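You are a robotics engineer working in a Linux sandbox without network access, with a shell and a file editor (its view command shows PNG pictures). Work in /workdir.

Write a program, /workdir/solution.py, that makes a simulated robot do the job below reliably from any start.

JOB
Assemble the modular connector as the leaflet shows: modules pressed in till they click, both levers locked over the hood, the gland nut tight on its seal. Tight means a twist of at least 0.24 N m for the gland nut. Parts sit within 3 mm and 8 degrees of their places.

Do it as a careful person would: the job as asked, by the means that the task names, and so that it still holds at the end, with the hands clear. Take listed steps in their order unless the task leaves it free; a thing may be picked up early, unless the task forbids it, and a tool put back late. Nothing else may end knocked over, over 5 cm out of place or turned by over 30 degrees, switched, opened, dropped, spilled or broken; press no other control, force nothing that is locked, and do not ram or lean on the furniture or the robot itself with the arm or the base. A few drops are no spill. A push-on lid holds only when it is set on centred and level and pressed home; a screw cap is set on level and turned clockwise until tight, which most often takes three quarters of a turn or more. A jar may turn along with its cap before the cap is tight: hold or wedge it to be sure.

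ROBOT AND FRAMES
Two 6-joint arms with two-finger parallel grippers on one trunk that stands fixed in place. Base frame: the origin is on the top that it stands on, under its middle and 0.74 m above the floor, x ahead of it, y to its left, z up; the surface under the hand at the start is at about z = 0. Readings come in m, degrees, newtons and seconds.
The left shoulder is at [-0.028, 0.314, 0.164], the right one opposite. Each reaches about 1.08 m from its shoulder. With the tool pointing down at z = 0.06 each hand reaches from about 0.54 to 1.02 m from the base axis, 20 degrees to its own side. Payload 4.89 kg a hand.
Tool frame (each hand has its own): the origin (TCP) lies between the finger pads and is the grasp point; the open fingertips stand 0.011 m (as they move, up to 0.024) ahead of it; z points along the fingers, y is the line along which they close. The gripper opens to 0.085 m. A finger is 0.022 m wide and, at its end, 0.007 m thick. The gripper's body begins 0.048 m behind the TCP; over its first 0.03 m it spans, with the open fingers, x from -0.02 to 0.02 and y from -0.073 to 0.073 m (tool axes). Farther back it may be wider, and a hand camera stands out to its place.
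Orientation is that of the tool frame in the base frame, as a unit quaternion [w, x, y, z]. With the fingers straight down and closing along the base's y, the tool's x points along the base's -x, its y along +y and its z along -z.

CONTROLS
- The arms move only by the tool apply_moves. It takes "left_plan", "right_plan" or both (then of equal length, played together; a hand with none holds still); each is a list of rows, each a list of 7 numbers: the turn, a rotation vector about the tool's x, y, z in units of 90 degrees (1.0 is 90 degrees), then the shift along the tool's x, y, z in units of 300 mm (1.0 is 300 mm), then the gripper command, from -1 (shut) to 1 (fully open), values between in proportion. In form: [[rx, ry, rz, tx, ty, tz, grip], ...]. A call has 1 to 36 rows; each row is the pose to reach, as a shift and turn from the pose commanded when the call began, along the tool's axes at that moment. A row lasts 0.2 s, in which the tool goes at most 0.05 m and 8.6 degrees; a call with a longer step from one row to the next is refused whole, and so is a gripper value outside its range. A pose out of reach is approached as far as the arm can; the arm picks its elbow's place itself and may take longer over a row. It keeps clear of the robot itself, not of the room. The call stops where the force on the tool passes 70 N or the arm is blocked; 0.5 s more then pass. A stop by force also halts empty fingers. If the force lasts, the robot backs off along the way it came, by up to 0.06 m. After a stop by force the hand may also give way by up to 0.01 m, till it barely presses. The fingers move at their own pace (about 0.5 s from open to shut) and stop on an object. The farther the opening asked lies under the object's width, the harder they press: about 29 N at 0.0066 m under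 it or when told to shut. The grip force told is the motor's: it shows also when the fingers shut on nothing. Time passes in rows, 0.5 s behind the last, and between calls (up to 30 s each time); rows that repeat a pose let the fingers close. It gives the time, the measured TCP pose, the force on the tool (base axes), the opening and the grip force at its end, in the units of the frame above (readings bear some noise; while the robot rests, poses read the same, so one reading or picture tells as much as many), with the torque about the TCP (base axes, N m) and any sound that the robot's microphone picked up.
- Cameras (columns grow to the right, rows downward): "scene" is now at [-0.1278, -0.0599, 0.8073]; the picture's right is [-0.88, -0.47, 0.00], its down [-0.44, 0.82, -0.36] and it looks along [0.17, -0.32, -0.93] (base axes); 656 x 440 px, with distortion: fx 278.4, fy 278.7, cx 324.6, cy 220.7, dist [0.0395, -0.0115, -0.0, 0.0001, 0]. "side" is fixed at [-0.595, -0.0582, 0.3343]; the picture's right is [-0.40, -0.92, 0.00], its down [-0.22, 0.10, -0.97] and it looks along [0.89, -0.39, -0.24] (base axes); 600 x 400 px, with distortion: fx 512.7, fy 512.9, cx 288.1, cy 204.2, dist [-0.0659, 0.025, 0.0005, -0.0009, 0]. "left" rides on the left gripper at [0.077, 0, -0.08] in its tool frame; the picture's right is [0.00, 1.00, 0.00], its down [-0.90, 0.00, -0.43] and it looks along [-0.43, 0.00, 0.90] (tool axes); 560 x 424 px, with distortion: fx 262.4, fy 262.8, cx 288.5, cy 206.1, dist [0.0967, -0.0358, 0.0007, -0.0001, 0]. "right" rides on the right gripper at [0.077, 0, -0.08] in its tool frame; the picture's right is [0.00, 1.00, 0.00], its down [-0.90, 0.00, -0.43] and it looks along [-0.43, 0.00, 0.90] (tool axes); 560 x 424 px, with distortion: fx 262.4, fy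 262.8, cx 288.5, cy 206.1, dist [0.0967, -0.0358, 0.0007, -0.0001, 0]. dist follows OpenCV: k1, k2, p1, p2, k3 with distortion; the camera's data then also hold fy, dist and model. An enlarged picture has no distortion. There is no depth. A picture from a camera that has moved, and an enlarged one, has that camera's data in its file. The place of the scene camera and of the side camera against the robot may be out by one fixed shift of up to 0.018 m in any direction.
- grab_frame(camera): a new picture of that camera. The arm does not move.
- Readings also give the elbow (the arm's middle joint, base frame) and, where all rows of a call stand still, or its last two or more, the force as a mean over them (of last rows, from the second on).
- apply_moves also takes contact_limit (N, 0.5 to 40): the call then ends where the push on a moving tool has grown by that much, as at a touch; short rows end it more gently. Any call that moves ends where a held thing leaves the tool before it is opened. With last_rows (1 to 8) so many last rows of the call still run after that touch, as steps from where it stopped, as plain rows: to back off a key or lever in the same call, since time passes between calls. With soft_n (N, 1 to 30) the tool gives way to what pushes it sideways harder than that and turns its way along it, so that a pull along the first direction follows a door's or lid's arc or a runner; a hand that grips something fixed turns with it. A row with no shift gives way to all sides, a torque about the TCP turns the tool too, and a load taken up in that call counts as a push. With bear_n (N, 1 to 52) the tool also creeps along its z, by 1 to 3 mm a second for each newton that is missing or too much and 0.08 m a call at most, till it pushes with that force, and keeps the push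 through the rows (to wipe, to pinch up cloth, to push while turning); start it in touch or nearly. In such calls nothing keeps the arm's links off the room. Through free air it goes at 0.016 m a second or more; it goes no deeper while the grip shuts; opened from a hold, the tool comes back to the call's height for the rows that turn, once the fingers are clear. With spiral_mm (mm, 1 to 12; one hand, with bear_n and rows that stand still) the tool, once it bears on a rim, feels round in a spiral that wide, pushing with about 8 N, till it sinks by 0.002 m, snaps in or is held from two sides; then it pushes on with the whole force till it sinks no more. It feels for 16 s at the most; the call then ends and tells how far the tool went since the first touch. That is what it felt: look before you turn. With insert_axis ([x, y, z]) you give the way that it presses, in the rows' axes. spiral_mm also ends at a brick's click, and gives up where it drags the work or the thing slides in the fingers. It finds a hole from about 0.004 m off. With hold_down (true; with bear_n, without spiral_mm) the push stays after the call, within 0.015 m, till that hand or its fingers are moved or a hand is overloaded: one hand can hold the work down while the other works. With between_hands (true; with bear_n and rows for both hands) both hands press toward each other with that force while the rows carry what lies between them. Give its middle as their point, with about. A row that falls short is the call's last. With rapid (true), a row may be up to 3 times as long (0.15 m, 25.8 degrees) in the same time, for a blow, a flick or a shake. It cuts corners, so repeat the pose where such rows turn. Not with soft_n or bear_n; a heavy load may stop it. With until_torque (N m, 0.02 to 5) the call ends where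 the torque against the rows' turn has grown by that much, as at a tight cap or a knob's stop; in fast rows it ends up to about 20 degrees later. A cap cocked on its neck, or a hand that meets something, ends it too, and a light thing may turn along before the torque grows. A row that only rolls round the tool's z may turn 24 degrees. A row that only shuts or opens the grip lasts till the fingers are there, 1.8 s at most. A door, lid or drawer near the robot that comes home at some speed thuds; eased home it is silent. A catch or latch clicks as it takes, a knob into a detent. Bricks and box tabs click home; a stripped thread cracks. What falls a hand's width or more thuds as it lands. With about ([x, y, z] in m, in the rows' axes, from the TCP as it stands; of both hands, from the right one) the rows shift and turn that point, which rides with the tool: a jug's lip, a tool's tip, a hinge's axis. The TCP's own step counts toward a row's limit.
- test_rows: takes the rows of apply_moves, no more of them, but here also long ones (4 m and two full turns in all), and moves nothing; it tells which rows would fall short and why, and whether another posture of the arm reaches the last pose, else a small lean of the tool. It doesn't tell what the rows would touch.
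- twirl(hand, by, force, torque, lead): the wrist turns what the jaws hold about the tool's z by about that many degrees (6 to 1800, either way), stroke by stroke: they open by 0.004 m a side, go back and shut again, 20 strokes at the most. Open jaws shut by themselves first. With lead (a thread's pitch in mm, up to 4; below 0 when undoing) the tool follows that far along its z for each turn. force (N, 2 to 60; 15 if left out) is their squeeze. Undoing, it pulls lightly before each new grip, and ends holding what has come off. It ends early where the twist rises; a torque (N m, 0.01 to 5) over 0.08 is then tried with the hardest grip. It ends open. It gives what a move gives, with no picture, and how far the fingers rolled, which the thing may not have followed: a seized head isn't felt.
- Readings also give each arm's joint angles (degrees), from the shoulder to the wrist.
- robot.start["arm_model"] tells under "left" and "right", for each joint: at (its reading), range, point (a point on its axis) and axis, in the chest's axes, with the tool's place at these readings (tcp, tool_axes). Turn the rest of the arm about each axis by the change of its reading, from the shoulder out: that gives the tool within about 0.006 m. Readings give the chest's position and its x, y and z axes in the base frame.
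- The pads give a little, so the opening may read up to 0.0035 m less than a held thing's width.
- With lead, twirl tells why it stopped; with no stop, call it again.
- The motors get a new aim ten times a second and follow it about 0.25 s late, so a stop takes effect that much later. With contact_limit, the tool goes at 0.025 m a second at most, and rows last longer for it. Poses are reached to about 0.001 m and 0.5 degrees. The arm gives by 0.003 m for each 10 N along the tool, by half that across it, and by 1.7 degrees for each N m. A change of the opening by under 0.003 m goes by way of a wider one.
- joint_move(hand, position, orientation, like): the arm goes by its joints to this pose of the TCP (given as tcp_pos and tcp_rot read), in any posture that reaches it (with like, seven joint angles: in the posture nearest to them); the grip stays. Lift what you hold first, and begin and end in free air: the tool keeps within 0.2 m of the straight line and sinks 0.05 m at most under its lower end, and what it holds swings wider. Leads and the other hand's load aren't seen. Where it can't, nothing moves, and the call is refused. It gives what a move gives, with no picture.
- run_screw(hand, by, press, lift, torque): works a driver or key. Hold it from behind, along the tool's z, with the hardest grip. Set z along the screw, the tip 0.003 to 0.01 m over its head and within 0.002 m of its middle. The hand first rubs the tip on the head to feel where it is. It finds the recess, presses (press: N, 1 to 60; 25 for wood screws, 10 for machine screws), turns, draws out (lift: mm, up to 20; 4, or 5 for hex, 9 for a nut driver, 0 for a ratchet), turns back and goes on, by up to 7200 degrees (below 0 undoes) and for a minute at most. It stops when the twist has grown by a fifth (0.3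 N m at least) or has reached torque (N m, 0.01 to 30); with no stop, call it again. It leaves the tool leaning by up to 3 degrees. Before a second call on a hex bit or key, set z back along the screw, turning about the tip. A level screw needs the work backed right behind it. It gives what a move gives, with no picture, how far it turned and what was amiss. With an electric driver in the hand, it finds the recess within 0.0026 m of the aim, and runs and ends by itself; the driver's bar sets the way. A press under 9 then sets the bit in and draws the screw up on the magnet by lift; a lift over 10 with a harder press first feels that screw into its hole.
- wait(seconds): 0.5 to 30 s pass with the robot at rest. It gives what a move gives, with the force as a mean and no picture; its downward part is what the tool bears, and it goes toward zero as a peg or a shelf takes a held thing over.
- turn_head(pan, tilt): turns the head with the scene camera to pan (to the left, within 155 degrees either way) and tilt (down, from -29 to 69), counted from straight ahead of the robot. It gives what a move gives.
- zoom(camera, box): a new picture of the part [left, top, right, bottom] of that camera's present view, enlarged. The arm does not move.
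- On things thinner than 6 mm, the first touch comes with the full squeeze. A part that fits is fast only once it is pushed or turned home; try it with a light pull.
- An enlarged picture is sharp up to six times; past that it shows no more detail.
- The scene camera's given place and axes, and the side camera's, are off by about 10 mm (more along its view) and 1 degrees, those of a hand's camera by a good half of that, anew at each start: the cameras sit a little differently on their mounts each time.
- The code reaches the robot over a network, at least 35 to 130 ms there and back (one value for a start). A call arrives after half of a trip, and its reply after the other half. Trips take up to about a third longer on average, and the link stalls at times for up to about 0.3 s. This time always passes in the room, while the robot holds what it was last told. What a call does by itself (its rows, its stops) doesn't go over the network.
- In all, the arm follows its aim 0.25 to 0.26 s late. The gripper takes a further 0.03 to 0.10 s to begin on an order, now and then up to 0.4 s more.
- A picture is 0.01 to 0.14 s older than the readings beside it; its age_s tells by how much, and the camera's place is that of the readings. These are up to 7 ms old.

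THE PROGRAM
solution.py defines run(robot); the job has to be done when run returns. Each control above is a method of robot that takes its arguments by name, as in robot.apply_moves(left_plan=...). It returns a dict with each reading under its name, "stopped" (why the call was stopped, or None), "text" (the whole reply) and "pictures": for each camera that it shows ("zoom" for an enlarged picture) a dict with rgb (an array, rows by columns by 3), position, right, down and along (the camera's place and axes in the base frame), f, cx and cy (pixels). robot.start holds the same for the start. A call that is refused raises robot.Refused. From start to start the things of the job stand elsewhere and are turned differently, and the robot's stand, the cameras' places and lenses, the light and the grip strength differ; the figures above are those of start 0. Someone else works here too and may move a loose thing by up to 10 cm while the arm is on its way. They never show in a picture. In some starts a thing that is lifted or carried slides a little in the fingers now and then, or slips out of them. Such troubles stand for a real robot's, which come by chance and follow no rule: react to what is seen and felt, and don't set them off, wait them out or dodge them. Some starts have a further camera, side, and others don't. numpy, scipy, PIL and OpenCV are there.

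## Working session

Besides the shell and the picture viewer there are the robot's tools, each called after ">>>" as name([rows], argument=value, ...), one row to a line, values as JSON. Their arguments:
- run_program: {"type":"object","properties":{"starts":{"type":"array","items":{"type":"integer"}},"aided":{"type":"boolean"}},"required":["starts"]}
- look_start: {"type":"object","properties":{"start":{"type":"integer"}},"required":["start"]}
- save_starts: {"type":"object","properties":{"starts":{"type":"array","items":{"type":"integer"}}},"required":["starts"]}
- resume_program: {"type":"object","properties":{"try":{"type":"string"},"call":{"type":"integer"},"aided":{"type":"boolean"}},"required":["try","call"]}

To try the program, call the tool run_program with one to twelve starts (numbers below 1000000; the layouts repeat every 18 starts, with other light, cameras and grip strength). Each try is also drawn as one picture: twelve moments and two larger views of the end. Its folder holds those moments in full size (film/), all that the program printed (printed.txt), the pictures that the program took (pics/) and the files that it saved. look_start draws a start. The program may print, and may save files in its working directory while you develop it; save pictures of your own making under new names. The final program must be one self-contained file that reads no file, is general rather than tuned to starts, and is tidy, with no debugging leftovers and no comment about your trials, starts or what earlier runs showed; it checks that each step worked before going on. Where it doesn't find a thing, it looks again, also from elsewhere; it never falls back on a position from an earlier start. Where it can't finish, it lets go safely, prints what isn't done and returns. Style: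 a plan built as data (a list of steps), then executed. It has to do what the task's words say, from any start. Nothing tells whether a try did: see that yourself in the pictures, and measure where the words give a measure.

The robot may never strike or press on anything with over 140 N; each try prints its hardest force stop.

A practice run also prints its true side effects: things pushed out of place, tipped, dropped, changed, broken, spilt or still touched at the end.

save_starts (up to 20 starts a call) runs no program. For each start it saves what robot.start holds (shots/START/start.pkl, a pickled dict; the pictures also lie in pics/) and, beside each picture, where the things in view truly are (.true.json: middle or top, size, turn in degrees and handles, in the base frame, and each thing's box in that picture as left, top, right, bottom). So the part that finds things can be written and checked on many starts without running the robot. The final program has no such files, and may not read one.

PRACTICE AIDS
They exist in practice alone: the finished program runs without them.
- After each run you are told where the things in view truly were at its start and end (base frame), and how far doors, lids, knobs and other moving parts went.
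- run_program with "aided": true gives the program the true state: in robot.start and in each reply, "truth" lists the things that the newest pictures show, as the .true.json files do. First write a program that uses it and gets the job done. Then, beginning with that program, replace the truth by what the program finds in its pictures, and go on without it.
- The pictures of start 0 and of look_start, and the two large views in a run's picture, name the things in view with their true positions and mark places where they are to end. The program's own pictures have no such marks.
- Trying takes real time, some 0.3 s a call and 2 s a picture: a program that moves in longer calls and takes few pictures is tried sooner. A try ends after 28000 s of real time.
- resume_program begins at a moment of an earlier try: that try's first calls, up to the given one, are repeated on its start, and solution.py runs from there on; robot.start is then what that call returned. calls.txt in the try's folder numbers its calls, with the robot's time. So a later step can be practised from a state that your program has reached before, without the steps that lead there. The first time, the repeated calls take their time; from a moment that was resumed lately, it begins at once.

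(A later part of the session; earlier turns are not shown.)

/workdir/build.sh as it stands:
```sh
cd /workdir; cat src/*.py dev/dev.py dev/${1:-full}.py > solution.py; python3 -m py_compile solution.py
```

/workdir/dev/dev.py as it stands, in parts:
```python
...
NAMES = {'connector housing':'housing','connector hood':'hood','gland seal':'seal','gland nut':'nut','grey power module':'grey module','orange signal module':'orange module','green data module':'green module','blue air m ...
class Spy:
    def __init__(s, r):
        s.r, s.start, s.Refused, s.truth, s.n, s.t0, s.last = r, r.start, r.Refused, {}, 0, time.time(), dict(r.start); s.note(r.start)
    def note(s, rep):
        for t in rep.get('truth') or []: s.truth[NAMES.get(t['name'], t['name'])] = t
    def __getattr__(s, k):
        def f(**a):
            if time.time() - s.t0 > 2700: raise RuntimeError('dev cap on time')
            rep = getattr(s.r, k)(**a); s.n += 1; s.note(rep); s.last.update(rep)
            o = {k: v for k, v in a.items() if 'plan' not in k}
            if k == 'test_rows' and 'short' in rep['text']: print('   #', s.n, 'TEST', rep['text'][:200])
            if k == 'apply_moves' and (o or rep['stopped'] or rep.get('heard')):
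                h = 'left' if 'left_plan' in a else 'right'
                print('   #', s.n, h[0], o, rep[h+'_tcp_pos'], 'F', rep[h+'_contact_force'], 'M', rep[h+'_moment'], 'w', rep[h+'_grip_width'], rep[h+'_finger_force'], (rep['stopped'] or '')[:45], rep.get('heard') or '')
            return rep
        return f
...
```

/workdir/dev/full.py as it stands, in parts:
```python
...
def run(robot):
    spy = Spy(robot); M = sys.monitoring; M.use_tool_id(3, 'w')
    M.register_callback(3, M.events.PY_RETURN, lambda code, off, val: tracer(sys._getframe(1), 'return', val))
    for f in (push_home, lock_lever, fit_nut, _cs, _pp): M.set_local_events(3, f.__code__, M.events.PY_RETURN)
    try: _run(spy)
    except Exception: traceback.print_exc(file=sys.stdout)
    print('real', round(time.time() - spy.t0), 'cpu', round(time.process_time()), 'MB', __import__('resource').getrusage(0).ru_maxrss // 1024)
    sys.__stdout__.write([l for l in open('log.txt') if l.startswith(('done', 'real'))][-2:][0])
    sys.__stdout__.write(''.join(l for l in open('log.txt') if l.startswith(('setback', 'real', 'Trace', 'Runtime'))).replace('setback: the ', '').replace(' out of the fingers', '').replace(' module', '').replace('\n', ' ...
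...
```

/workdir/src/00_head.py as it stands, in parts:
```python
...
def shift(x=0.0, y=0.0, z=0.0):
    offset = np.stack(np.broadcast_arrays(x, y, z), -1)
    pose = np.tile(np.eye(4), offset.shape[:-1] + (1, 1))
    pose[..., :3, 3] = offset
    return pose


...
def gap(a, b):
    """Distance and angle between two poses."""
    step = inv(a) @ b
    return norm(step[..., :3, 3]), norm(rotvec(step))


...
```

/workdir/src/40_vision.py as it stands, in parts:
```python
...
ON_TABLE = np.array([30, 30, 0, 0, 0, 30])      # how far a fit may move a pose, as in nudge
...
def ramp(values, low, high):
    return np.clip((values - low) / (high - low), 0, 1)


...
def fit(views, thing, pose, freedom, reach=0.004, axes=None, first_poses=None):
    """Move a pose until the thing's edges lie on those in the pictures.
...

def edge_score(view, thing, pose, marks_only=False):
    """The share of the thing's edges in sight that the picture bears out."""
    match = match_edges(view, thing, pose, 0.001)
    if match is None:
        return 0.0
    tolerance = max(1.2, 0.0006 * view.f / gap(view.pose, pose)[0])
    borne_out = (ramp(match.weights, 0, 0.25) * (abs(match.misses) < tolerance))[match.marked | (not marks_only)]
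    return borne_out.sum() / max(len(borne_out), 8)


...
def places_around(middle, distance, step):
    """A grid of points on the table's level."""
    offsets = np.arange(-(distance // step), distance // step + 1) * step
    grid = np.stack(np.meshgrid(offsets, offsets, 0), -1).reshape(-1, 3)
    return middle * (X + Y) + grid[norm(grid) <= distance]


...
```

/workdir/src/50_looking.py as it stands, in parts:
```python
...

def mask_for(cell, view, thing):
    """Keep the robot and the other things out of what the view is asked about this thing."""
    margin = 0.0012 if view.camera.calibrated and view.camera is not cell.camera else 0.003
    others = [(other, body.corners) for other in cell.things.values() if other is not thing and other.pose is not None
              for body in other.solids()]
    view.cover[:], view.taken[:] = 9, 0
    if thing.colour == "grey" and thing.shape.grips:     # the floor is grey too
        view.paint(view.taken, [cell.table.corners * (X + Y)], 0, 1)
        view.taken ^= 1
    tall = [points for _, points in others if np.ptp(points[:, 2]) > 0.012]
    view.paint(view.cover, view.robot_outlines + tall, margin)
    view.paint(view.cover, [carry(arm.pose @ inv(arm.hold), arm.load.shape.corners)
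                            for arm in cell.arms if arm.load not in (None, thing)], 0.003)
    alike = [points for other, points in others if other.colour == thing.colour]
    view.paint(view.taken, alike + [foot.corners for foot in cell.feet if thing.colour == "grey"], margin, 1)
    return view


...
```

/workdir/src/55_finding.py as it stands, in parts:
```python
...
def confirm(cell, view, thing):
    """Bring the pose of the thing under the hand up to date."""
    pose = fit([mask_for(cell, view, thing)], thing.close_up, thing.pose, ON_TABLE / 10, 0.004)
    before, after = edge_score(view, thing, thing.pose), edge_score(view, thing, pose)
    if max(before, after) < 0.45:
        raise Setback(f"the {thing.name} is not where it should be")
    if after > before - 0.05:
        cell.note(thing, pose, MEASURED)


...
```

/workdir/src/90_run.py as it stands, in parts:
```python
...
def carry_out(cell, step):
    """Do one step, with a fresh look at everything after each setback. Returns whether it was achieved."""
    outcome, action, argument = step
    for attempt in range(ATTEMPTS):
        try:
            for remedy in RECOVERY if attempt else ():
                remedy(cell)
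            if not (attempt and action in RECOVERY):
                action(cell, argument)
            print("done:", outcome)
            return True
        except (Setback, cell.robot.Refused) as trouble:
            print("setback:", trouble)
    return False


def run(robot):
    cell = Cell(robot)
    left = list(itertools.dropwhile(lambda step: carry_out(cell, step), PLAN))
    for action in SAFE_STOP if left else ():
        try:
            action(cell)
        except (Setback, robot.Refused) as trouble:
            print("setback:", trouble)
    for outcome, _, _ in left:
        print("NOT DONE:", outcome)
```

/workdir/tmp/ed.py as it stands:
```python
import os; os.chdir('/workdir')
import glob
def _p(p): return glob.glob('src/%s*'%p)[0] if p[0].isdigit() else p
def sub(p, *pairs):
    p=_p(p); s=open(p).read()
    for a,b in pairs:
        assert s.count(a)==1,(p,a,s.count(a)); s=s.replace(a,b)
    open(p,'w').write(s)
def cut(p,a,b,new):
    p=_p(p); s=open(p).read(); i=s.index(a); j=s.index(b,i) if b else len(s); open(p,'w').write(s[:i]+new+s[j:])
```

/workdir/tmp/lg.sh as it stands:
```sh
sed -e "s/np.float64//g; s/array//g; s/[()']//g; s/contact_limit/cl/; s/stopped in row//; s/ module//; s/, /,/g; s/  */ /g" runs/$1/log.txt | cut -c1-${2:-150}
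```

```bash
cd /workdir; cp -r src tmp/src_bak4; cd tmp; cat > e.py <<'EOF'
from ed import *
sub('40',('''def edge_score(view, thing, pose, marks_only=False):
    """The share of the thing's edges in sight that the picture bears out."""''','''def edge_score(view, thing, pose, marks_only=False, faint=0.25):
    """The share of the thing's edges in sight that the picture bears out; faint ones count for less."""'''),
("ramp(match.weights, 0, 0.25)","ramp(match.weights, 0, faint)"))
sub('55',('''    pose = fit([mask_for(cell, view, thing)], thing.close_up, thing.pose, ON_TABLE / 10, 0.004)
    before''','''    mask_for(cell, view, thing)
    fits = [fit([view], thing.close_up, shift(*offset) @ thing.pose, ON_TABLE / 10, 0.003)
            for offset in places_around(0 * X, 0.003, 0.002)]
    pose = max(fits, key=lambda pose: edge_score(view, thing.close_up, pose, faint=1) - 15 * gap(pose, thing.pose)[0])
    before'''))
EOF
python3 e.py; cd ..; bash tmp/lg.sh 033_start203 400 | grep -B8 -A5 "fell short" | head -40; bash tmp/lg.sh 033_start202 | grep -B6 -A8 squarely; cat src/30_arm.py
```

```text
 = put_in_place [-0.1 -0.1 -0.2]
 confirm 245 hood [0.1 0.2] 0.75 at [215.7 264.1 77.0] tilt 0 yaw -132
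 = check_seated [0.7 85.6]
done: seal in the gland
 inspect 247 nut [0.89] at [38.6 282.2 11.3] tilt 0 yaw 40
 pick 247 nut right tilt 0 room 0.003 w 0.03 open 0.054
 confirm 249 nut [0.0 0.0] 0.60 at [38.6 282.2 11.3] tilt 0 yaw 40
 # 251 r {cl: 6} [0.0393,0.2822,0.0414] F [-0.5,-0.2,-0.1] M [0.02,0.01,0.02] w 0.0544 0.0 
 HELD 251 it fell short w 0.0544 stance [80.6 68.9 11.9 -0.0 0.1 -49.3] [80.6,38.0,0.0,85.2,123.2,89.9,-49.4]
 want [80.7 68.9 10.5 -0.0 0.0 -49.4] from [80.7 68.9 14.4 -0.0 0.0 -49.4] 9 t: 607.3 left_tcp_pos: [-0.2699,0.6807,0.3425] left_tcp_rot: [0.001,0.985,-0.174,-0.002] left_contact_force: [-0.1,1.1,-1.1] left_moment: [0.01,0.01,0.01] left_grip_width: 0.0542 left_finger_force: 0.0 left_joint angles: [-160.2,-12.8,0.0,101.9,89.3,90.1,-0.2] left_elbow: [0.152,0.39
setback: the right arm was held up: it fell short
 inspect 265 nut [0.9] at [38.5 282.3 11.3] tilt 0 yaw -20
 pick 265 nut right tilt 0 room 0.004 w 0.03 open 0.054
 confirm 267 nut [0.0 0.0] 0.56 at [38.5 282.3 11.3] tilt 0 yaw -20
 # 269 r {cl: 6} [0.0386,0.2813,0.0361] F [0.0,0.9,-0.7] M [0.0,-0.01,-0.01] w 0.0544 0.1 
 shut 270 0.0303 [0.3 0.1 0.8]
 inspect 85 hood [0.92] at [-72.3 143.8 37.0] tilt 0 yaw 55
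 pick 85 hood right tilt 20 room 0.025 w 0.043 open 0.067
 confirm 87 hood [-0.7 0.0] 0.88 at [-73.0 143.8 37.0] tilt 0 yaw 56
 # 89 r {cl: 6} [-0.0679,0.1517,0.0456] F [-0.2,0.8,0.3] M [0.02,-0.01,0.01] w 0.067 0.0 
 shut 90 0.0 [ 0. -0.5 0.2]
 HELD 91 the fingers did not w 0.0674 stance [85.3 63.2 10.8 17.7 9.7 -152.1] [85.3,30.7,0.0,94.7,107.6,80.3,-152.0]
setback: the right arm was held up: the fingers did not close squarely on the hood
 inspect 105 hood [0.87] at [-155.8 157.9 37.0] tilt 0 yaw 63
 pick 105 hood left tilt 0 room 0.043 w 0.043 open 0.067
 confirm 107 hood [-0.0 0.3] 0.86 at [-155.8 158.2 37.0] tilt 0 yaw 63
 # 109 l {cl: 6} [-0.1564,0.1592,0.0444] F [-0.1,0.2,-1.0] M [0.01,-0.01,0.0] w 0.0668 0.0 
 shut 110 0.0429 [-0.7 -0.3 0.9]
 load 113 hood True [-1.0 0.3 0.9] lean 0.0 at [300.0 178.5 121.2] tilt 0 yaw -90
 # 115 l {cl: 3} [0.2998,0.1811,0.0444] F [-0.1,-0.1,-1.7] M [-0.02,0.01,-0.01] w 0.0429 28.6 12 left hand: the force on t 
 inspect 122 hood [0.94] at [300.4 181.1 37.0] tilt 0 yaw 90


# ---------------------------------------------------------------- moving an arm

OPEN = 0.085
CRUISE = 0.085      # on its way, nothing of the hand or its load comes lower than this
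LEEWAY = 0.012      # spare room kept on the way
GIVE = np.array([0.2, 0.2, 0.5]) * MM     # how far the arm yields to each newton
PARKED = np.array([-160, 0.40, 0.42, 0, 0, 0])
EFFORT = np.array([0.008, 1, 1, 0.005, 0.005, 0.003])     # weighs the parts of a stance against each other


def way_in(goal):
    """Poses from a hover down to the goal: half along the tool at first, straight down at last."""
    slant = Z - goal[..., :3, 2]
    slant = slant / np.maximum(slant[..., 2:], 0.5)
    rise = np.multiply.outer(np.clip(CRUISE + 0.05 - goal[..., 2, 3], 0.05, CRUISE), [1, 0.7, 0.4, 0.2, 0])
    offset = (rise - rise[..., 3:4]).clip(0)[..., None] * slant[..., None, :]
    return shift(offset[..., 0], offset[..., 1], rise) @ goal[..., None, :, :]


def eased(rows):
    """Shares of a move that takes so many rows at full speed, starting and ending gently."""
    steps = np.array([0.3, 0.65] * int(rows > 2) + [1] * int(np.ceil(rows) - 1) + [0.65, 0.3, 0.08, 0.01])
    return np.cumsum(steps) / steps.sum()


class Arm:
    def __init__(self, cell, name):
        self.cell, self.name = cell, name
        self.chain = Chain(cell.readings["arm_model"][name], cell.readings["chest position"])
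        self.camera = Camera(name, cell.readings["pictures"][name])
        self.aim, self.aim_variance = self.pose, 4.0
        self.opening = min(self.width, OPEN)
        self.load, self.hold = None, None     # the part in the fingers, and the tool's pose in its frame
        self.hover = None                     # where the last journey ended
        self.trail = []                       # the stances by which it came from its parking place
        self.snags = []                       # poses at which it was held up

    def reading(self, what):
        return self.cell.readings[f"{self.name}_{what}"]

    @property
    def pose(self):
        w, x, y, z = self.reading("tcp_rot")
        pose = shift(*self.reading("tcp_pos"))
        pose[:3, :3] = Rotation.from_quat([x, y, z, w]).as_matrix()
        return pose

    @property
    def stance(self):
        return self.chain.stance(self.pose)

    @property
    def width(self):
        return self.reading("grip_width")

    @property
    def force(self):
        return np.array(self.reading("contact_force"))

    @property
    def other(self):
        return next(arm for arm in self.cell.arms if arm is not self)

    # -- free space

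    def room(self, stances, width, ignore=(), travelling=False):
        """The spare room around the arm in each stance; below zero the stance is ruled out."""
        stances = np.asarray(stances, float)
        valid = self.chain.within_range(stances)
        spare = np.full(valid.shape, -1.0)
        if not valid.any():
            return spare
        hand = finger_spheres(width)
        if travelling and self.load:
            corners = carry(inv(self.hold), self.load.shape.corners[:16])
            hand = np.vstack([hand, np.c_[corners, np.full(len(corners), 0.002)]])
        links = self.chain.links(stances[valid]) + [(carry(self.chain.pose(stances[valid]), hand[:, :3]), hand[:, 3])]
        centres, radii = joined(links)
        moving = len(LINK_SPHERES[0])
        other = joined(self.other.chain.links(self.other.stance if travelling else PARKED))
        lowest = (centres[..., 2] - radii * np.where(radii > 0.01, 1.2, 1))[..., moving:].min(-1)
        margins = [clearance(MAST, centres[:, moving:], radii[moving:]) - 0.007,
                   clearance(self.cell.solids(ignore), centres[:, 6:], radii[6:] + (radii[6:] * 0.2).clip(0, 0.004)),
                   spacing(centres, radii, *other) - 0.014,
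                   spacing(*joined(links[3:]), *joined(links[:2])) - (0.022 if travelling else 0.014),
                   spacing(links[4][0][:, 4:], links[4][1][4:], *links[2]) - 0.014,
                   np.where(lowest > 0.001, 1, -1)]
        if travelling:
            margins.append(np.maximum(lowest - CRUISE + 0.02, 0.05 * (lowest - 0.02)))
            margins += [0.15 * norm((stances[valid] - self.chain.stance(snag)) * EFFORT) for snag in self.snags]
        if travelling and self.load:     # a part is carried over the table, well inside its edge
            margins.append(np.maximum(-0.09 * self.cell.table.distance(centres[:, -1]), 0.003))
        spare[valid] = np.min(margins, 0)
        return spare

    def can_swing(self, stances):
        """Whether the shoulder, which sweeps low over the table, can come round to each stance."""
        swings, shoulder, now = np.arange(-168, 169, 3), LINK_SPHERES[0][6:], self.stance[0]
        centres = carry(self.chain.root @ turn(Z, swings), shoulder[:, :3])
        blocked = swings[clearance(self.cell.solids(), centres, shoulder[:, 3]) < 0.006]
        low, high = blocked[blocked < now - 6].max(initial=-180), blocked[blocked > now + 6].min(initial=180)
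        return (low < stances[..., 0]) & (stances[..., 0] < high)

    def room_for(self, goals, width, ignore=()):
        """The spare room on the way in to each goal."""
        stances = self.chain.stance(goals)
        spare = np.where(self.can_swing(stances), self.room(stances, width, ignore), -1)
        hopeful = spare > 0
        if hopeful.any():
            spare[hopeful] = self.room_along(way_in(goals[hopeful]), width, ignore)
        return spare

    def room_along(self, poses, width, ignore=()):
        stances = self.chain.stance(poses)
        smooth = abs(np.diff(stances, axis=-2)).max((-1, -2)) < 45
        return np.where(smooth, self.room(stances, width, ignore).min(-1), -1)

    def effort(self, goals):
        """The cost of going to each goal; it is high where the arm was held up before."""
        snags = sum((distance < 0.12) & (angle < 12) for distance, angle in (gap(snag, goals) for snag in self.snags))
        return 0.2 * norm((self.chain.stance(goals) - self.stance) * EFFORT) + 1.5 * snags

    def route(self, goal):
        """Stances that lead through free space to a goal stance, with as much leeway as can be had; or None."""
        ways = (self.route_with(leeway, goal) for leeway in (LEEWAY, 0.005, 0.002) if self.can_swing(goal))
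        return next((way for way in ways if way is not None), None)

    def route_with(self, leeway, goal):
        ends = np.array([self.stance, goal])
        slack = self.room(ends, self.width, travelling=True).clip(None, leeway) - 0.002
        places = self.chain.pose(ends)[:, :3, 3]

        def passable(a, b):
            stances = np.linspace(a, b, int(self.rows_between(a, b) * 3) + 2)
            away = norm(self.chain.pose(stances)[:, None, :3, 3] - places)
            wanted = (np.where(away < 0.03, slack, slack.clip(-0.02)) + 0.08 * away).min(-1).clip(None, leeway)
            return (self.room(stances, self.width, travelling=True) >= wanted).all()

        if passable(*ends):
            return ends
        trees = [[ends[0]]], [[ends[1]]]
        for stance in self.stopovers(ends, leeway):
            reached = []
            for tree in trees:
                nearest = sorted(tree, key=lambda branch: norm((branch[-1] - stance) * EFFORT))[:2]
                branch = next((branch for branch in nearest if passable(branch[-1], stance)), None)
                if branch:
                    tree.append(branch + [stance])
                    reached.append(branch)
            if len(reached) == 2:
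                way, rest = [ends[0]], reached[0][1:] + [stance] + reached[1][::-1]
                while rest:
                    far = next(k for k in reversed(range(len(rest))) if k == 0 or passable(way[-1], rest[k]))
                    way, rest = way + [rest[far]], rest[far + 1:]
                return np.array(way)
        return None

    def stopovers(self, ends, leeway):
        """Free stances to try between two others: above them, ever farther afield, and back the way it came."""
        dice, count = np.random.default_rng(0), 200
        above = [np.minimum(ends * [1, 1, 1, lean, lean, 1] + [0, 0, lift, 0, 0, 0], [180, reach, 0.5, 90, 90, 180])
                 for lift, lean, reach in ((0.05, 1, 0.8), (0.05, 0, 0.4), (0.25, 0, 0.65))]
        shares = dice.uniform(-0.5, 1.5, (count, 1)).clip(0, 1)
        scatter = dice.normal(0, [25, 0.2, 0.2, 20, 20, 60], (count, 6)) * np.linspace(0.3, 1, count)[:, None]
        scatter[:, 2] = abs(scatter[:, 2])
        stances = np.vstack([*above, ends[0] + shares * (ends[1] - ends[0]) + scatter])
        return [*stances[self.room(stances, self.width, travelling=True) > leeway][:70], *self.trail[::-1]]

    def rows_between(self, a, b):
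        poses = self.chain.pose(np.linspace(a, b, 21))
        distance, angle = gap(poses[:-1], poses[1:])
        return 20 * max(distance.max() / 0.045, angle.max() / 8.2)

    def can_travel(self, goal):
        self.other.park()
        return self.route(self.chain.stance(goal)) is not None

    # -- moves

    def play(self, poses, **options):
        """Go through the poses, one a row. Returns why the move was stopped, if it was."""
        poses = np.asarray(poses)
        while len(poses):
            while np.greater(gap(self.aim, poses[0]), (0.048, 8.4)).any():
                poses = np.concatenate([blend(self.aim, poses[0], [0.5]), poses])
            count = min([36, len(poses), *np.flatnonzero(gap(self.aim, poses)[1] > 165)])
            steps, last = inv(self.aim) @ poses[:count], poses[count - 1]
            rows = np.c_[rotvec(steps) / 90, steps[:, :3, 3] / 0.3, np.full(count, 2 * self.opening / OPEN - 1)]
            stopped = self.cell.call("apply_moves", **{self.name + "_plan": rows.tolist()}, **options)["stopped"]
            distance, angle = np.minimum(gap(last, self.pose), np.multiply(gap(last, self.aim), 0.9))
            strayed = distance > 0.012 or angle > 4
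            self.track(last, restart=bool(stopped) or strayed or "bear_n" in options)
            self.check_grip()
            if stopped and "left the tool" in stopped:     # also said of what shut fingers merely touched
                count = max(1, gap(self.aim, poses[:count])[0].argmin())
            elif stopped and options:
                return stopped
            elif stopped or strayed and "bear_n" not in options:
                self.snags.append(last)
                raise self.held_up(stopped or "it fell short")
            poses = poses[count:]
        return None

    def held_up(self, reason):
        self.snags.append(self.pose)
        return Setback(f"the {self.name} arm was held up: {reason}")

    def track(self, goal, restart):
        """Rows count from the commanded pose, which is not reported; it is filtered from the readings."""
        moved = gap(self.aim, goal)[0]
        if restart:
            self.aim, self.aim_variance = shift(*-self.force * GIVE) @ self.pose, 4.0
        elif norm(self.force) < 4 and moved > 0.003:
            variance = self.aim_variance + (3 * moved) ** 2
            gain = variance / (variance + 0.25)
            self.aim, self.aim_variance = blend(goal, self.pose, gain), variance * (1 - gain)
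        else:
            self.aim = goal

    def check_grip(self):
        if self.load and self.width < min(grip.width for grip in self.load.shape.grips) - 0.008:
            lost, self.load = self.load, None
            lost.whereabouts = self.pose[:3, 3]
            raise Setback(f"the {lost.name} slipped out of the fingers")

    def glide(self, *goals, pace=0.03, **options):
        """Go in straight lines through the goals."""
        poses = []
        for a, b in zip((self.aim, *goals), goals):
            distance, angle = gap(a, b)
            poses += list(blend(a, b, eased(max(distance / pace, angle / 8))))
        return self.play(poses, **options)

    def trim(self, goal):
        """Take up the last millimetre by which the hand has missed a goal."""
        miss = (goal - self.pose)[:3, 3]
        if norm(miss[:2]) > 0.3 * MM:
            self.play([shift(*miss[:2].clip(-0.002, 0.002)) @ self.aim] * 2)

    def travel(self, goal):
        stances = self.route(self.chain.stance(goal))
        if stances is None:
            raise Setback(f"the {self.name} arm has no free way")
        self.hover, self.trail = None, self.trail + list(stances[:-1].copy())
        stances[0] = self.chain.stance(self.aim)
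        self.play(self.chain.pose(np.vstack([a + np.outer(eased(self.rows_between(a, b)), b - a)
                                             for a, b in zip(stances, stances[1:])])))
        self.hover = goal

    def set_opening(self, opening):
        if abs(opening - self.opening) > 0.001:
            self.opening = opening
            self.play([self.aim] * 2)

    def bear(self, force, rows, **options):
        return self.play([self.aim] * rows, bear_n=force, **options)

    def release(self, margin=0.012):
        self.load = None
        self.set_opening(min(self.width + margin, OPEN))

    def rise(self):
        if self.hover is not None and (climb := (self.hover - self.aim)[:3, 3])[2] > 0.005:
            self.glide(shift(z=min(climb[2], 0.02)) @ self.aim, shift(*climb) @ self.aim)

    def park(self):
        if norm((self.stance - PARKED) * EFFORT) > 0.02:
            self.travel(self.chain.pose(PARKED))
        self.trail = []
```

```bash
cd /workdir; cat src/00_head.py | head -50; bash tmp/lg.sh 033_start203 | tail -22
```

```text
"""Assemble the modular connector: four modules, hood, two levers, gland seal, gland nut.

Lengths are in metres unless a table says mm, angles in degrees, poses are 4x4 matrices.
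"""
import itertools
from dataclasses import dataclass, field, replace
from functools import cache, cached_property

import cv2
import numpy as np
from scipy.spatial import ConvexHull, KDTree
from scipy.spatial.transform import Rotation

MM = 0.001
X, Y, Z = np.eye(3)


class Setback(Exception):
    """A step did not work out; it may be tried again."""


# ---------------------------------------------------------------- poses

def shift(x=0.0, y=0.0, z=0.0):
    offset = np.stack(np.broadcast_arrays(x, y, z), -1)
    pose = np.tile(np.eye(4), offset.shape[:-1] + (1, 1))
    pose[..., :3, 3] = offset
    return pose


def turn(axis, degrees=1.0):
    vector = np.radians(np.asarray(degrees, float)[..., None] * axis)
    pose = np.tile(np.eye(4), vector.shape[:-1] + (1, 1))
    pose[..., :3, :3] = Rotation.from_rotvec(vector.reshape(-1, 3)).as_matrix().reshape(vector.shape + (3,))
    return pose


def nudge(step):
    """The pose of a small step: three shifts in mm and a rotation vector in degrees."""
    step = np.asarray(step, float)
    pose = turn(step[..., 3:])
    pose[..., :3, 3] = step[..., :3] * MM
    return pose


def inv(pose):
    return np.linalg.inv(pose)


def carry(pose, points):
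 shut 270 0.0303 [0.3 0.1 0.8]
 load 274 nut True [-0.1 -0.2 8.3] lean 0.0 at [213.9 263.5 161.9] tilt 0 yaw -132
 confirm 275 hood [0.8 0.6] 0.70 at [215.6 263.9 77.1] tilt 0 yaw -131
 # 277 r {cl: 5} [0.2156,0.2646,0.1611] F [0.4,-0.2,-1.1] M [0.02,0.0,0.0] w 0.0303 25.8 
 # 279 r {bear_n: 5} [0.2157,0.2634,0.1505] F [-1.2,-1.4,3.8] M [0.02,0.05,0.0] w 0.0303 25.8 
 # 280 r {bear_n: 8,spiral_mm: 3} [0.215,0.2643,0.1435] F [0.4,-0.7,1.3] M [0.03,-0.03,-0.04] w 0.0303 25.5 3 right hand: it sank and be 
 = put_in_place [-0.7 0.2 0.8]
 # 288 r {bear_n: 5,until_torque: 0.25} [0.215,0.2634,0.1295] F [-2.5,-1.1,5.0] M [0.02,-0.05,0.04] w 0.0303 25.2 
 # 289 r {bear_n: 5,until_torque: 0.25} [0.2159,0.2644,0.1289] F [-2.9,1.3,5.1] M [0.06,0.11,0.05] w 0.0303 25.7 
 # 296 r {bear_n: 5,until_torque: 0.25} [0.2154,0.2636,0.1302] F [-1.0,-1.5,7.1] M [-0.06,0.05,0.03] w 0.0303 26.0 
 # 297 r {bear_n: 5,until_torque: 0.25} [0.2154,0.2647,0.1298] F [-0.2,-0.6,4.6] M [-0.09,0.2,0.04] w 0.0303 25.7 
 # 304 r {bear_n: 5,until_torque: 0.25} [0.2158,0.2643,0.1298] F [-0.9,-2.1,4.4] M [-0.06,0.1,0.02] w 0.0304 25.4 
 # 305 r {bear_n: 5,until_torque: 0.25} [0.2146,0.2633,0.1291] F [-0.1,-0.9,4.8] M [-0.03,0.04,0.01] w 0.0304 25.6 
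 # 312 r {bear_n: 5,until_torque: 0.25} [0.2152,0.264,0.1288] F [0.0,-1.7,6.8] M [-0.06,0.0,0.03] w 0.0305 25.5 
 # 313 r {bear_n: 5,until_torque: 0.25} [0.2151,0.2637,0.1286] F [0.5,0.9,-0.5] M [0.01,0.0,-0.18] w 0.0305 25.3 7 right hand: the torque gre 
 # 321 r {cl: 8} [0.2158,0.2633,0.1501] F [0.2,0.2,-0.7] M [0.0,0.0,0.01] w 0.0 21.0 
 # 322 r {bear_n: 5} [0.2157,0.264,0.1491] F [-0.4,-1.5,4.4] M [-0.07,0.0,-0.04] w 0.0 15.9 
 = push_home [-0.2]
 = fit_nut [-270.0 60.0 1110.1 45.0]
done: gland nut tight
done: hands clear
real 609 cpu 33 MB 364
```

```bash
cd /workdir/tmp; cat > e.py <<'EOF'
from ed import *
sub('90',("        except (Setback, cell.robot.Refused) as trouble:\n","        except Exception as trouble:     # a setback, a refused call or anything unforeseen\n"),
("        except (Setback, robot.Refused) as trouble:\n","        except Exception as trouble:\n"))
EOF
python3 e.py; cd ..; python3 - <<'EOF'
s=open('dev/dev.py').read()
s=s.replace("class Spy:","""class Cap(BaseException): pass
_print = print
def print(*a, **k):
    if a and a[0] == 'setback:' and not isinstance(a[1], Setback): traceback.print_exc(file=sys.stdout)
    _print(*a, **k)
class Spy:""",1).replace("raise RuntimeError(","raise Cap(").replace("except Exception: traceback.print_exc(file=sys.stdout)","except (Exception, Cap): traceback.print_exc(file=sys.stdout)")
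open('dev/dev.py','w').write(s)
EOF
bash build.sh; awk 'length>120' src/*.py
```

```text
(no output)
```

>>> run_program(starts=[212,213,214,215,216,217,218,219,220,221,222,223])

```text
start 212: the program ran to its end; ended at 846 s after 361 calls; force stops 0; side effects: none; picture: runs/034_start212/film.png
truly, at the start (base frame, m): connector housing middle [0.195, 0.192, 0.024], turned -90.0 degrees; connector hood middle [0.163, -0.12, 0.037], turned 122.0 degrees; gland seal middle [0.078, 0.155, 0.011], turned -123.0 degrees; grey power module middle [0.229, 0.426, 0.021], turned 145.0 degrees; orange signal module middle [0.275, 0.515, 0.021], turned 108.0 degrees; green data module middle [0.291, 0.209, 0.021], turned -13.0 degrees; blue air module middle [0.093, 0.272, 0.021], turned -6.0 degrees; gland nut middle [0.01, 0.093, 0.011], turned 28.0 degrees; leaflet middle [0.469, 0.321, 0.133], turned -77.0 degrees; right locking lever middle [0.195, 0.133, 0.026], turned to 50.0 degrees (shut 0.0, open 50.0); left locking lever middle [0.195, 0.252, 0.026], turned to 50.0 degrees (shut 0.0, open 50.0)
truly, at the end (base frame, m): connector housing middle [0.195, 0.192, 0.024], turned -90.0 degrees; connector hood middle [0.195, 0.192, 0.077], turned -90.0 degrees; gland seal middle [0.195, 0.192, 0.111], turned -134.0 degrees; grey power module middle [0.195, 0.219, 0.045], turned 90.0 degrees; orange signal module middle [0.195, 0.201, 0.045], turned 90.0 degrees; green data module middle [0.195, 0.183, 0.045], turned 91.0 degrees; blue air module middle [0.195, 0.165, 0.045], turned -90.0 degrees; gland nut middle [0.195, 0.192, 0.114], turned -1.0 degrees
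truly, parts that move: right locking lever turns from 0 (shut) to 50 (open) degrees: 50 at the start, -0 to 50 on the way, 0 at the end; left locking lever turns from 0 (shut) to 50 (open) degrees: 50 at the start, -0 to 50 on the way, 0 at the end
done: hands clear
hood is no longer in its place; real 897 cpu 40 MB 285;

start 213: the program ran to its end; ended at 672 s after 281 calls; force stops 0; side effects: none; picture: runs/034_start213/film.png
truly, at the start (base frame, m): connector housing middle [0.114, 0.188, 0.024], turned 94.0 degrees; connector hood middle [0.249, 0.31, 0.037], turned -7.0 degrees; gland seal middle [0.237, 0.219, 0.011], turned 78.0 degrees; grey power module middle [0.253, 0.145, 0.021], turned -83.0 degrees; orange signal module middle [0.19, -0.154, 0.021], turned -179.0 degrees; green data module middle [-0.014, 0.117, 0.021], turned 122.0 degrees; blue air module middle [0.283, 0.086, 0.007], turned -11.0 degrees; gland nut middle [-0.057, 0.214, 0.011], turned 55.0 degrees; module board middle [0.258, -0.025, 0.009], turned 85.0 degrees
truly, at the end (base frame, m): connector housing middle [0.114, 0.188, 0.024], turned 94.0 degrees; connector hood middle [0.114, 0.188, 0.077], turned -86.0 degrees; gland seal middle [0.114, 0.188, 0.111], turned -108.0 degrees; grey power module middle [0.116, 0.162, 0.045], turned 94.0 degrees; orange signal module middle [0.115, 0.179, 0.045], turned 94.0 degrees; green data module middle [0.114, 0.197, 0.045], turned 94.0 degrees; blue air module middle [0.112, 0.215, 0.045], turned -86.0 degrees; gland nut middle [0.114, 0.188, 0.114], turned 66.0 degrees
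truly, parts that move: right locking lever turns from 0 (shut) to 50 (open) degrees: 50 at the start, -0 to 50 on the way, 0 at the end; left locking lever turns from 0 (shut) to 50 (open) degrees: 50 at the start, -0 to 50 on the way, 0 at the end
done: hands clear
real 710 cpu 25 MB 285;

start 214: the program ran to its end; ended at 1053 s after 265 calls; force stops 0; side effects: none; picture: runs/034_start214/film.png
truly, at the start (base frame, m): connector housing middle [0.101, 0.204, 0.024], turned -133.0 degrees; connector hood middle [0.268, 0.195, 0.037], turned -125.0 degrees; gland seal middle [0.084, -0.007, 0.011], turned -5.0 degrees; grey power module middle [0.161, 0.534, 0.021], turned -68.0 degrees; orange signal module middle [0.334, 0.325, 0.021], turned 44.0 degrees; green data module middle [0.195, 0.296, 0.021], turned -144.0 degrees; blue air module middle [0.373, 0.38, 0.021], turned -125.0 degrees; gland nut middle [-0.025, 0.286, 0.011], turned 9.0 degrees; leaflet middle [0.364, 0.034, 0.133], turned -128.0 degrees; module board middle [0.276, 0.389, 0.009], turned -135.0 degrees
truly, at the end (base frame, m): connector housing middle [0.101, 0.204, 0.024], turned -133.0 degrees; connector hood middle [0.268, 0.195, 0.037], turned -125.0 degrees; gland seal middle [0.084, -0.007, 0.011], turned -5.0 degrees; grey power module middle [0.161, 0.534, 0.021], turned -68.0 degrees; orange signal module middle [0.334, 0.325, 0.021], turned 44.0 degrees; green data module middle [0.195, 0.296, 0.021], turned -144.0 degrees; blue air module middle [0.373, 0.38, 0.021], turned -125.0 degrees; gland nut middle [-0.025, 0.286, 0.011], turned 9.0 degrees
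truly, parts that move: left locking lever turns from 0 (shut) to 50 (open) degrees: 50 at the start, 50 to 50 on the way, 50 at the end; right locking lever turns from 0 (shut) to 50 (open) degrees: 50 at the start, 50 to 50 on the way, 50 at the end
real 922 cpu 194 MB 324
setback: not found: seal; setback: not found: seal; Traceback (most recent call last):; RuntimeError: dev cap on looks: ['seal']; setback: dev cap on looks: ['seal']; Traceback (most recent call last):; RuntimeError: dev cap on looks: ['grey', 'seal']; setback: dev cap on looks: ['grey', 'seal']; Traceback (most recent call last):; RuntimeError: dev cap on looks: ['grey', 'seal']; setback: dev cap

start 215: the program ran to its end; ended at 683 s after 278 calls; force stops 0; side effects: none; picture: runs/034_start215/film.png
truly, at the start (base frame, m): connector housing middle [0.164, 0.055, 0.024], turned 97.0 degrees; connector hood middle [0.252, 0.278, 0.037], turned -86.0 degrees; gland seal middle [0.132, 0.291, 0.011], turned 40.0 degrees; grey power module middle [0.343, -0.103, 0.021], turned 72.0 degrees; orange signal module middle [0.316, -0.055, 0.021], turned 131.0 degrees; green data module middle [0.314, 0.151, 0.021], turned 115.0 degrees; blue air module middle [0.273, -0.209, 0.021], turned 88.0 degrees; gland nut middle [0.002, 0.144, 0.011], turned -73.0 degrees; module board middle [0.18, -0.17, 0.009], turned 90.0 degrees
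truly, at the end (base frame, m): connector housing middle [0.164, 0.055, 0.024], turned 97.0 degrees; connector hood middle [0.164, 0.055, 0.077], turned -83.0 degrees; gland seal middle [0.164, 0.055, 0.111], turned -25.0 degrees; grey power module middle [0.167, 0.028, 0.045], turned -83.0 degrees; orange signal module middle [0.165, 0.046, 0.045], turned -83.0 degrees; green data module middle [0.163, 0.064, 0.045], turned -83.0 degrees; blue air module middle [0.16, 0.082, 0.045], turned 97.0 degrees; gland nut middle [0.164, 0.055, 0.114], turned -112.0 degrees
truly, parts that move: right locking lever turns from 0 (shut) to 50 (open) degrees: 50 at the start, -0 to 50 on the way, 0 at the end; left locking lever turns from 0 (shut) to 50 (open) degrees: 50 at the start, -0 to 50 on the way, 0 at the end
done: hands clear
nut slipped; real 790 cpu 29 MB 265;

start 216: the program ran to its end; ended at 883 s after 356 calls; force stops 0; side effects: none; picture: runs/034_start216/film.png
truly, at the start (base frame, m): connector housing middle [0.205, -0.29, 0.024], turned -45.0 degrees; connector hood middle [0.396, -0.389, 0.037], turned -142.0 degrees; gland seal middle [0.26, -0.583, 0.011], turned -137.0 degrees; grey power module middle [0.175, -0.149, 0.021], turned -45.0 degrees; orange signal module middle [0.159, -0.092, 0.021], turned 76.0 degrees; green data module middle [-0.02, -0.081, 0.021], turned -124.0 degrees; blue air module middle [0.028, -0.264, 0.024], turned -86.0 degrees; gland nut middle [0.301, -0.426, 0.011], turned -110.0 degrees; leaflet middle [0.426, -0.093, 0.133], turned -37.0 degrees; right locking lever middle [0.247, -0.332, 0.026], turned to 50.0 degrees (shut 0.0, open 50.0); left locking lever middle [0.163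, -0.248, 0.026], turned to 50.0 degrees (shut 0.0, open 50.0)
truly, at the end (base frame, m): connector housing middle [0.205, -0.29, 0.024], turned -45.0 degrees; connector hood middle [0.205, -0.29, 0.077], turned -45.0 degrees; gland seal middle [0.205, -0.29, 0.111], turned 8.0 degrees; grey power module middle [0.186, -0.271, 0.045], turned -45.0 degrees; orange signal module middle [0.199, -0.283, 0.045], turned -45.0 degrees; green data module middle [0.211, -0.296, 0.045], turned -45.0 degrees; blue air module middle [0.224, -0.309, 0.045], turned 135.0 degrees; gland nut middle [0.205, -0.29, 0.114], turned 77.0 degrees
truly, parts that move: right locking lever turns from 0 (shut) to 50 (open) degrees: 50 at the start, -0 to 50 on the way, 0 at the end; left locking lever turns from 0 (shut) to 50 (open) degrees: 50 at the start, -0 to 50 on the way, 0 at the end
done: hands clear
nut slipped; left arm was held up: the fingers did not close squarely on the nut; real 924 cpu 41 MB 354;

start 217: the program ran to its end; ended at 777 s after 308 calls; force stops 0; side effects: none; picture: runs/034_start217/film.png
truly, at the start (base frame, m): connector housing middle [0.205, 0.29, 0.024], turned -135.0 degrees; connector hood middle [0.161, 0.088, 0.037], turned -158.0 degrees; gland seal middle [0.087, 0.154, 0.011], turned -37.0 degrees; grey power module middle [0.335, 0.358, 0.007], turned -15.0 degrees; orange signal module middle [0.337, 0.285, 0.021], turned 68.0 degrees; green data module middle [0.29, 0.376, 0.021], turned -119.0 degrees; blue air module middle [0.341, 0.509, 0.007], turned -101.0 degrees; gland nut middle [0.273, 0.208, 0.011], turned 63.0 degrees; leaflet middle [0.418, 0.061, 0.133], turned -130.0 degrees; right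 locking lever middle [0.163, 0.248, 0.026], turned to 50.0 degrees (shut 0.0, open 50.0); left locking lever middle [0.247, 0.332, 0.026], turned to 50.0 degrees (shut 0.0, open 50.0)
truly, at the end (base frame, m): connector housing middle [0.205, 0.29, 0.024], turned -135.0 degrees; connector hood middle [0.205, 0.29, 0.077], turned -136.0 degrees; gland seal middle [0.205, 0.29, 0.111], turned -38.0 degrees; grey power module middle [0.224, 0.309, 0.045], turned 45.0 degrees; orange signal module middle [0.211, 0.296, 0.045], turned 45.0 degrees; green data module middle [0.199, 0.284, 0.045], turned 45.0 degrees; blue air module middle [0.186, 0.271, 0.045], turned -136.0 degrees; gland nut middle [0.205, 0.29, 0.114], turned -104.0 degrees
truly, parts that move: right locking lever turns from 0 (shut) to 50 (open) degrees: 50 at the start, -0 to 50 on the way, 0 at the end; left locking lever turns from 0 (shut) to 50 (open) degrees: 50 at the start, -0 to 50 on the way, 0 at the end
done: hands clear
left arm was held up: the fingers did not close squarely on the blue; real 795 cpu 41 MB 271;

start 218: the program ran to its end; ended at 550 s after 253 calls; force stops 0; side effects: none; picture: runs/034_start218/film.png
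truly, at the start (base frame, m): connector housing middle [0.162, 0.201, 0.024], turned -90.0 degrees; connector hood middle [0.255, 0.001, 0.037], turned -21.0 degrees; gland seal middle [0.044, 0.201, 0.011], turned 153.0 degrees; grey power module middle [0.273, 0.16, 0.021], turned -25.0 degrees; orange signal module middle [0.342, 0.386, 0.021], turned -58.0 degrees; green data module middle [0.272, 0.318, 0.021], turned -35.0 degrees; blue air module middle [0.27, 0.381, 0.021], turned -58.0 degrees; gland nut middle [0.08, 0.064, 0.011], turned 134.0 degrees; leaflet middle [0.501, 0.29, 0.133], turned -85.0 degrees; right locking lever middle [0.162, 0.141, 0.026], turned to 50.0 degrees (shut 0.0, open 50.0); module board middle [0.17, 0.42, 0.009], turned -90.0 degrees; left locking lever middle [0.163, 0.26, 0.026], turned to 50.0 degrees (shut 0.0, open 50.0)
truly, at the end (base frame, m): connector housing middle [0.162, 0.201, 0.024], turned -90.0 degrees; connector hood middle [0.162, 0.201, 0.077], turned -91.0 degrees; gland seal middle [0.162, 0.201, 0.111], turned 121.0 degrees; grey power module middle [0.162, 0.228, 0.045], turned 89.0 degrees; orange signal module middle [0.162, 0.21, 0.045], turned -90.0 degrees; green data module middle [0.162, 0.192, 0.045], turned -91.0 degrees; blue air module middle [0.162, 0.174, 0.045], turned -91.0 degrees; gland nut middle [0.162, 0.201, 0.114], turned 122.0 degrees
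truly, parts that move: right locking lever turns from 0 (shut) to 50 (open) degrees: 50 at the start, -0 to 50 on the way, 0 at the end; left locking lever turns from 0 (shut) to 50 (open) degrees: 50 at the start, -0 to 50 on the way, 0 at the end
done: hands clear
real 655 cpu 21 MB 310;

start 219: the program ran to its end; ended at 1532 s after 532 calls; force stops 0; side effects: none; picture: runs/034_start219/film.png
truly, at the start (base frame, m): connector housing middle [0.204, 0.308, 0.024], turned -133.0 degrees; connector hood middle [0.059, 0.15, 0.037], turned -47.0 degrees; gland seal middle [0.018, 0.243, 0.011], turned -83.0 degrees; grey power module middle [0.541, 0.496, 0.021], turned 8.0 degrees; orange signal module middle [0.519, 0.371, 0.021], turned -78.0 degrees; green data module middle [0.246, 0.168, 0.021], turned 31.0 degrees; blue air module middle [0.345, 0.285, 0.021], turned -19.0 degrees; gland nut middle [0.188, 0.042, 0.011], turned -93.0 degrees; leaflet middle [0.439, 0.059, 0.133], turned -137.0 degrees; module board middle [0.346, 0.46, 0.009], turned -135.0 degrees; left locking lever middle [0.245, 0.351, 0.026], turned to 50.0 degrees (shut 0.0, open 50.0)
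truly, at the end (base frame, m): connector housing middle [0.204, 0.308, 0.024], turned -133.0 degrees; connector hood middle [0.204, 0.308, 0.077], turned 46.0 degrees; gland seal middle [0.204, 0.308, 0.111], turned 88.0 degrees; grey power module middle [0.223, 0.327, 0.045], turned 48.0 degrees; orange signal module middle [0.21, 0.314, 0.045], turned -133.0 degrees; green data module middle [0.198, 0.301, 0.045], turned 47.0 degrees; blue air module middle [0.186, 0.288, 0.045], turned -133.0 degrees; gland nut middle [0.204, 0.308, 0.114], turned -161.0 degrees
truly, parts that move: left locking lever turns from 0 (shut) to 50 (open) degrees: 50 at the start, -0 to 50 on the way, 0 at the end; right locking lever turns from 0 (shut) to 50 (open) degrees: 50 at the start, -0 to 50 on the way, 0 at the end
done: hands clear
grey slipped; hood slipped; hood slipped; right arm was held up: the fingers did not close squarely on the hood; left arm was held up: the fingers did not close squarely on the hood; right arm was held up: it fell short; right arm was held up: it fell short; left arm was held up: the fingers did not close squarely on the hood; right arm was held up: it fell short; right arm was held up: it fell sh

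start 220: the program ran to its end; ended at 921 s after 370 calls; force stops 0; side effects: none; picture: runs/034_start220/film.png
truly, at the start (base frame, m): connector housing middle [0.135, 0.238, 0.024], turned -134.0 degrees; connector hood middle [-0.073, 0.144, 0.037], turned 56.0 degrees; gland seal middle [0.086, 0.045, 0.011], turned 120.0 degrees; grey power module middle [0.217, 0.349, 0.021], turned -154.0 degrees; orange signal module middle [0.515, 0.418, 0.021], turned 127.0 degrees; green data module middle [0.288, 0.491, 0.021], turned -158.0 degrees; blue air module middle [0.281, 0.292, 0.021], turned -136.0 degrees; gland nut middle [0.21, 0.111, 0.011], turned 105.0 degrees; leaflet middle [0.466, 0.066, 0.133], turned -136.0 degrees; module board middle [0.311, 0.424, 0.009], turned -135.0 degrees; left locking lever middle [0.177, 0.281, 0.026], turned to 50.0 degrees (shut 0.0, open 50.0)
truly, at the end (base frame, m): connector housing middle [0.135, 0.238, 0.024], turned -134.0 degrees; connector hood middle [0.136, 0.238, 0.077], turned 46.0 degrees; gland seal middle [0.135, 0.238, 0.111], turned -150.0 degrees; grey power module middle [0.154, 0.257, 0.045], turned 46.0 degrees; orange signal module middle [0.142, 0.244, 0.045], turned 46.0 degrees; green data module middle [0.129, 0.231, 0.045], turned -134.0 degrees; blue air module middle [0.117, 0.218, 0.045], turned -134.0 degrees; gland nut middle [0.136, 0.238, 0.114], turned -138.0 degrees
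truly, parts that move: left locking lever turns from 0 (shut) to 50 (open) degrees: 50 at the start, -0 to 50 on the way, 0 at the end; right locking lever turns from 0 (shut) to 50 (open) degrees: 50 at the start, -0 to 50 on the way, 0 at the end
done: hands clear
real 1020 cpu 31 MB 275;

start 221: the program ran to its end; ended at 1174 s after 434 calls; force stops 0; side effects: none; picture: runs/034_start221/film.png
truly, at the start (base frame, m): connector housing middle [0.215, 0.264, 0.024], turned -132.0 degrees; connector hood middle [0.117, 0.121, 0.037], turned 28.0 degrees; gland seal middle [0.211, 0.097, 0.011], turned -38.0 degrees; grey power module middle [0.537, 0.464, 0.021], turned 13.0 degrees; orange signal module middle [0.362, 0.594, 0.007], turned 0.0 degrees; green data module middle [0.339, 0.33, 0.021], turned -142.0 degrees; blue air module middle [0.485, 0.582, 0.021], turned 26.0 degrees; gland nut middle [0.039, 0.282, 0.011], turned -79.0 degrees; leaflet middle [0.473, 0.158, 0.133], turned -130.0 degrees; module board middle [0.313, 0.476, 0.009], turned -145.0 degrees
truly, at the end (base frame, m): connector housing middle [0.215, 0.264, 0.024], turned -132.0 degrees; connector hood middle [0.215, 0.264, 0.077], turned 48.0 degrees; gland seal middle [0.216, 0.263, 0.111], turned -35.0 degrees; grey power module middle [0.233, 0.284, 0.045], turned -132.0 degrees; orange signal module middle [0.221, 0.27, 0.045], turned -132.0 degrees; green data module middle [0.209, 0.257, 0.045], turned -132.0 degrees; blue air module middle [0.197, 0.244, 0.045], turned 48.0 degrees; gland nut middle [0.215, 0.264, 0.114], turned 81.0 degrees
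truly, parts that move: left locking lever turns from 0 (shut) to 50 (open) degrees: 50 at the start, -0 to 50 on the way, 0 at the end; right locking lever turns from 0 (shut) to 50 (open) degrees: 50 at the start, -0 to 50 on the way, 0 at the end
done: hands clear
right arm was held up: it fell short; right arm was held up: it fell short; right arm was held up: it fell short; right arm was held up: it fell short; right arm was held up: it fell short; right arm was held up: it fell short; right arm was held up: it fell short; real 1066 cpu 53 MB 359;

start 222: the program ran to its end; ended at 679 s after 272 calls; force stops 0; side effects: none; picture: runs/034_start222/film.png
truly, at the start (base frame, m): connector housing middle [0.16, 0.05, 0.024], turned 90.0 degrees; connector hood middle [0.086, 0.212, 0.037], turned -15.0 degrees; gland seal middle [0.074, 0.081, 0.011], turned -174.0 degrees; grey power module middle [0.268, 0.131, 0.021], turned 130.0 degrees; orange signal module middle [0.085, -0.266, 0.021], turned 105.0 degrees; green data module middle [-0.025, -0.157, 0.021], turned 144.0 degrees; blue air module middle [0.065, -0.061, 0.021], turned -139.0 degrees; gland nut middle [0.222, 0.222, 0.011], turned -132.0 degrees
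truly, at the end (base frame, m): connector housing middle [0.16, 0.05, 0.024], turned 90.0 degrees; connector hood middle [0.16, 0.05, 0.077], turned 90.0 degrees; gland seal middle [0.16, 0.05, 0.111], turned 55.0 degrees; grey power module middle [0.16, 0.023, 0.045], turned 89.0 degrees; orange signal module middle [0.16, 0.041, 0.045], turned 90.0 degrees; green data module middle [0.16, 0.059, 0.045], turned 90.0 degrees; blue air module middle [0.16, 0.077, 0.045], turned 90.0 degrees; gland nut middle [0.16, 0.05, 0.114], turned -147.0 degrees
truly, parts that move: right locking lever turns from 0 (shut) to 50 (open) degrees: 50 at the start, -0 to 50 on the way, 0 at the end; left locking lever turns from 0 (shut) to 50 (open) degrees: 50 at the start, -0 to 50 on the way, 0 at the end
done: hands clear
real 746 cpu 23 MB 271;

start 223: the program ran to its end; ended at 886 s after 337 calls; force stops 0; side effects: none; picture: runs/034_start223/film.png
truly, at the start (base frame, m): connector housing middle [0.2, -0.313, 0.024], turned -34.0 degrees; connector hood middle [0.22, -0.542, 0.037], turned 132.0 degrees; gland seal middle [0.214, -0.147, 0.011], turned -131.0 degrees; grey power module middle [-0.155, -0.239, 0.021], turned 106.0 degrees; orange signal module middle [0.231, -0.188, 0.021], turned 93.0 degrees; green data module middle [0.15, -0.111, 0.021], turned -35.0 degrees; blue air module middle [0.045, -0.263, 0.021], turned 17.0 degrees; gland nut middle [0.357, -0.357, 0.011], turned 33.0 degrees; leaflet middle [0.428, -0.17, 0.133], turned -42.0 degrees; right locking lever middle [0.249, -0.346, 0.026], turned to 50.0 degrees (shut 0.0, open 50.0); left locking lever middle [0.15, -0.279, 0.026], turned to 50.0 degrees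 (shut 0.0, open 50.0)
truly, at the end (base frame, m): connector housing middle [0.2, -0.313, 0.024], turned -34.0 degrees; connector hood middle [0.2, -0.313, 0.077], turned 145.0 degrees; gland seal middle [0.199, -0.313, 0.111], turned 145.0 degrees; grey power module middle [0.177, -0.298, 0.045], turned 146.0 degrees; orange signal module middle [0.192, -0.308, 0.045], turned 146.0 degrees; green data module middle [0.207, -0.318, 0.045], turned 146.0 degrees; gland nut middle [0.2, -0.313, 0.114], turned -1.0 degrees
truly, parts that move: right locking lever turns from 0 (shut) to 50 (open) degrees: 50 at the start, -0 to 50 on the way, 0 at the end; left locking lever turns from 0 (shut) to 50 (open) degrees: 50 at the start, -0 to 50 on the way, 0 at the end
done: hands clear
real 874 cpu 37 MB 291;
```

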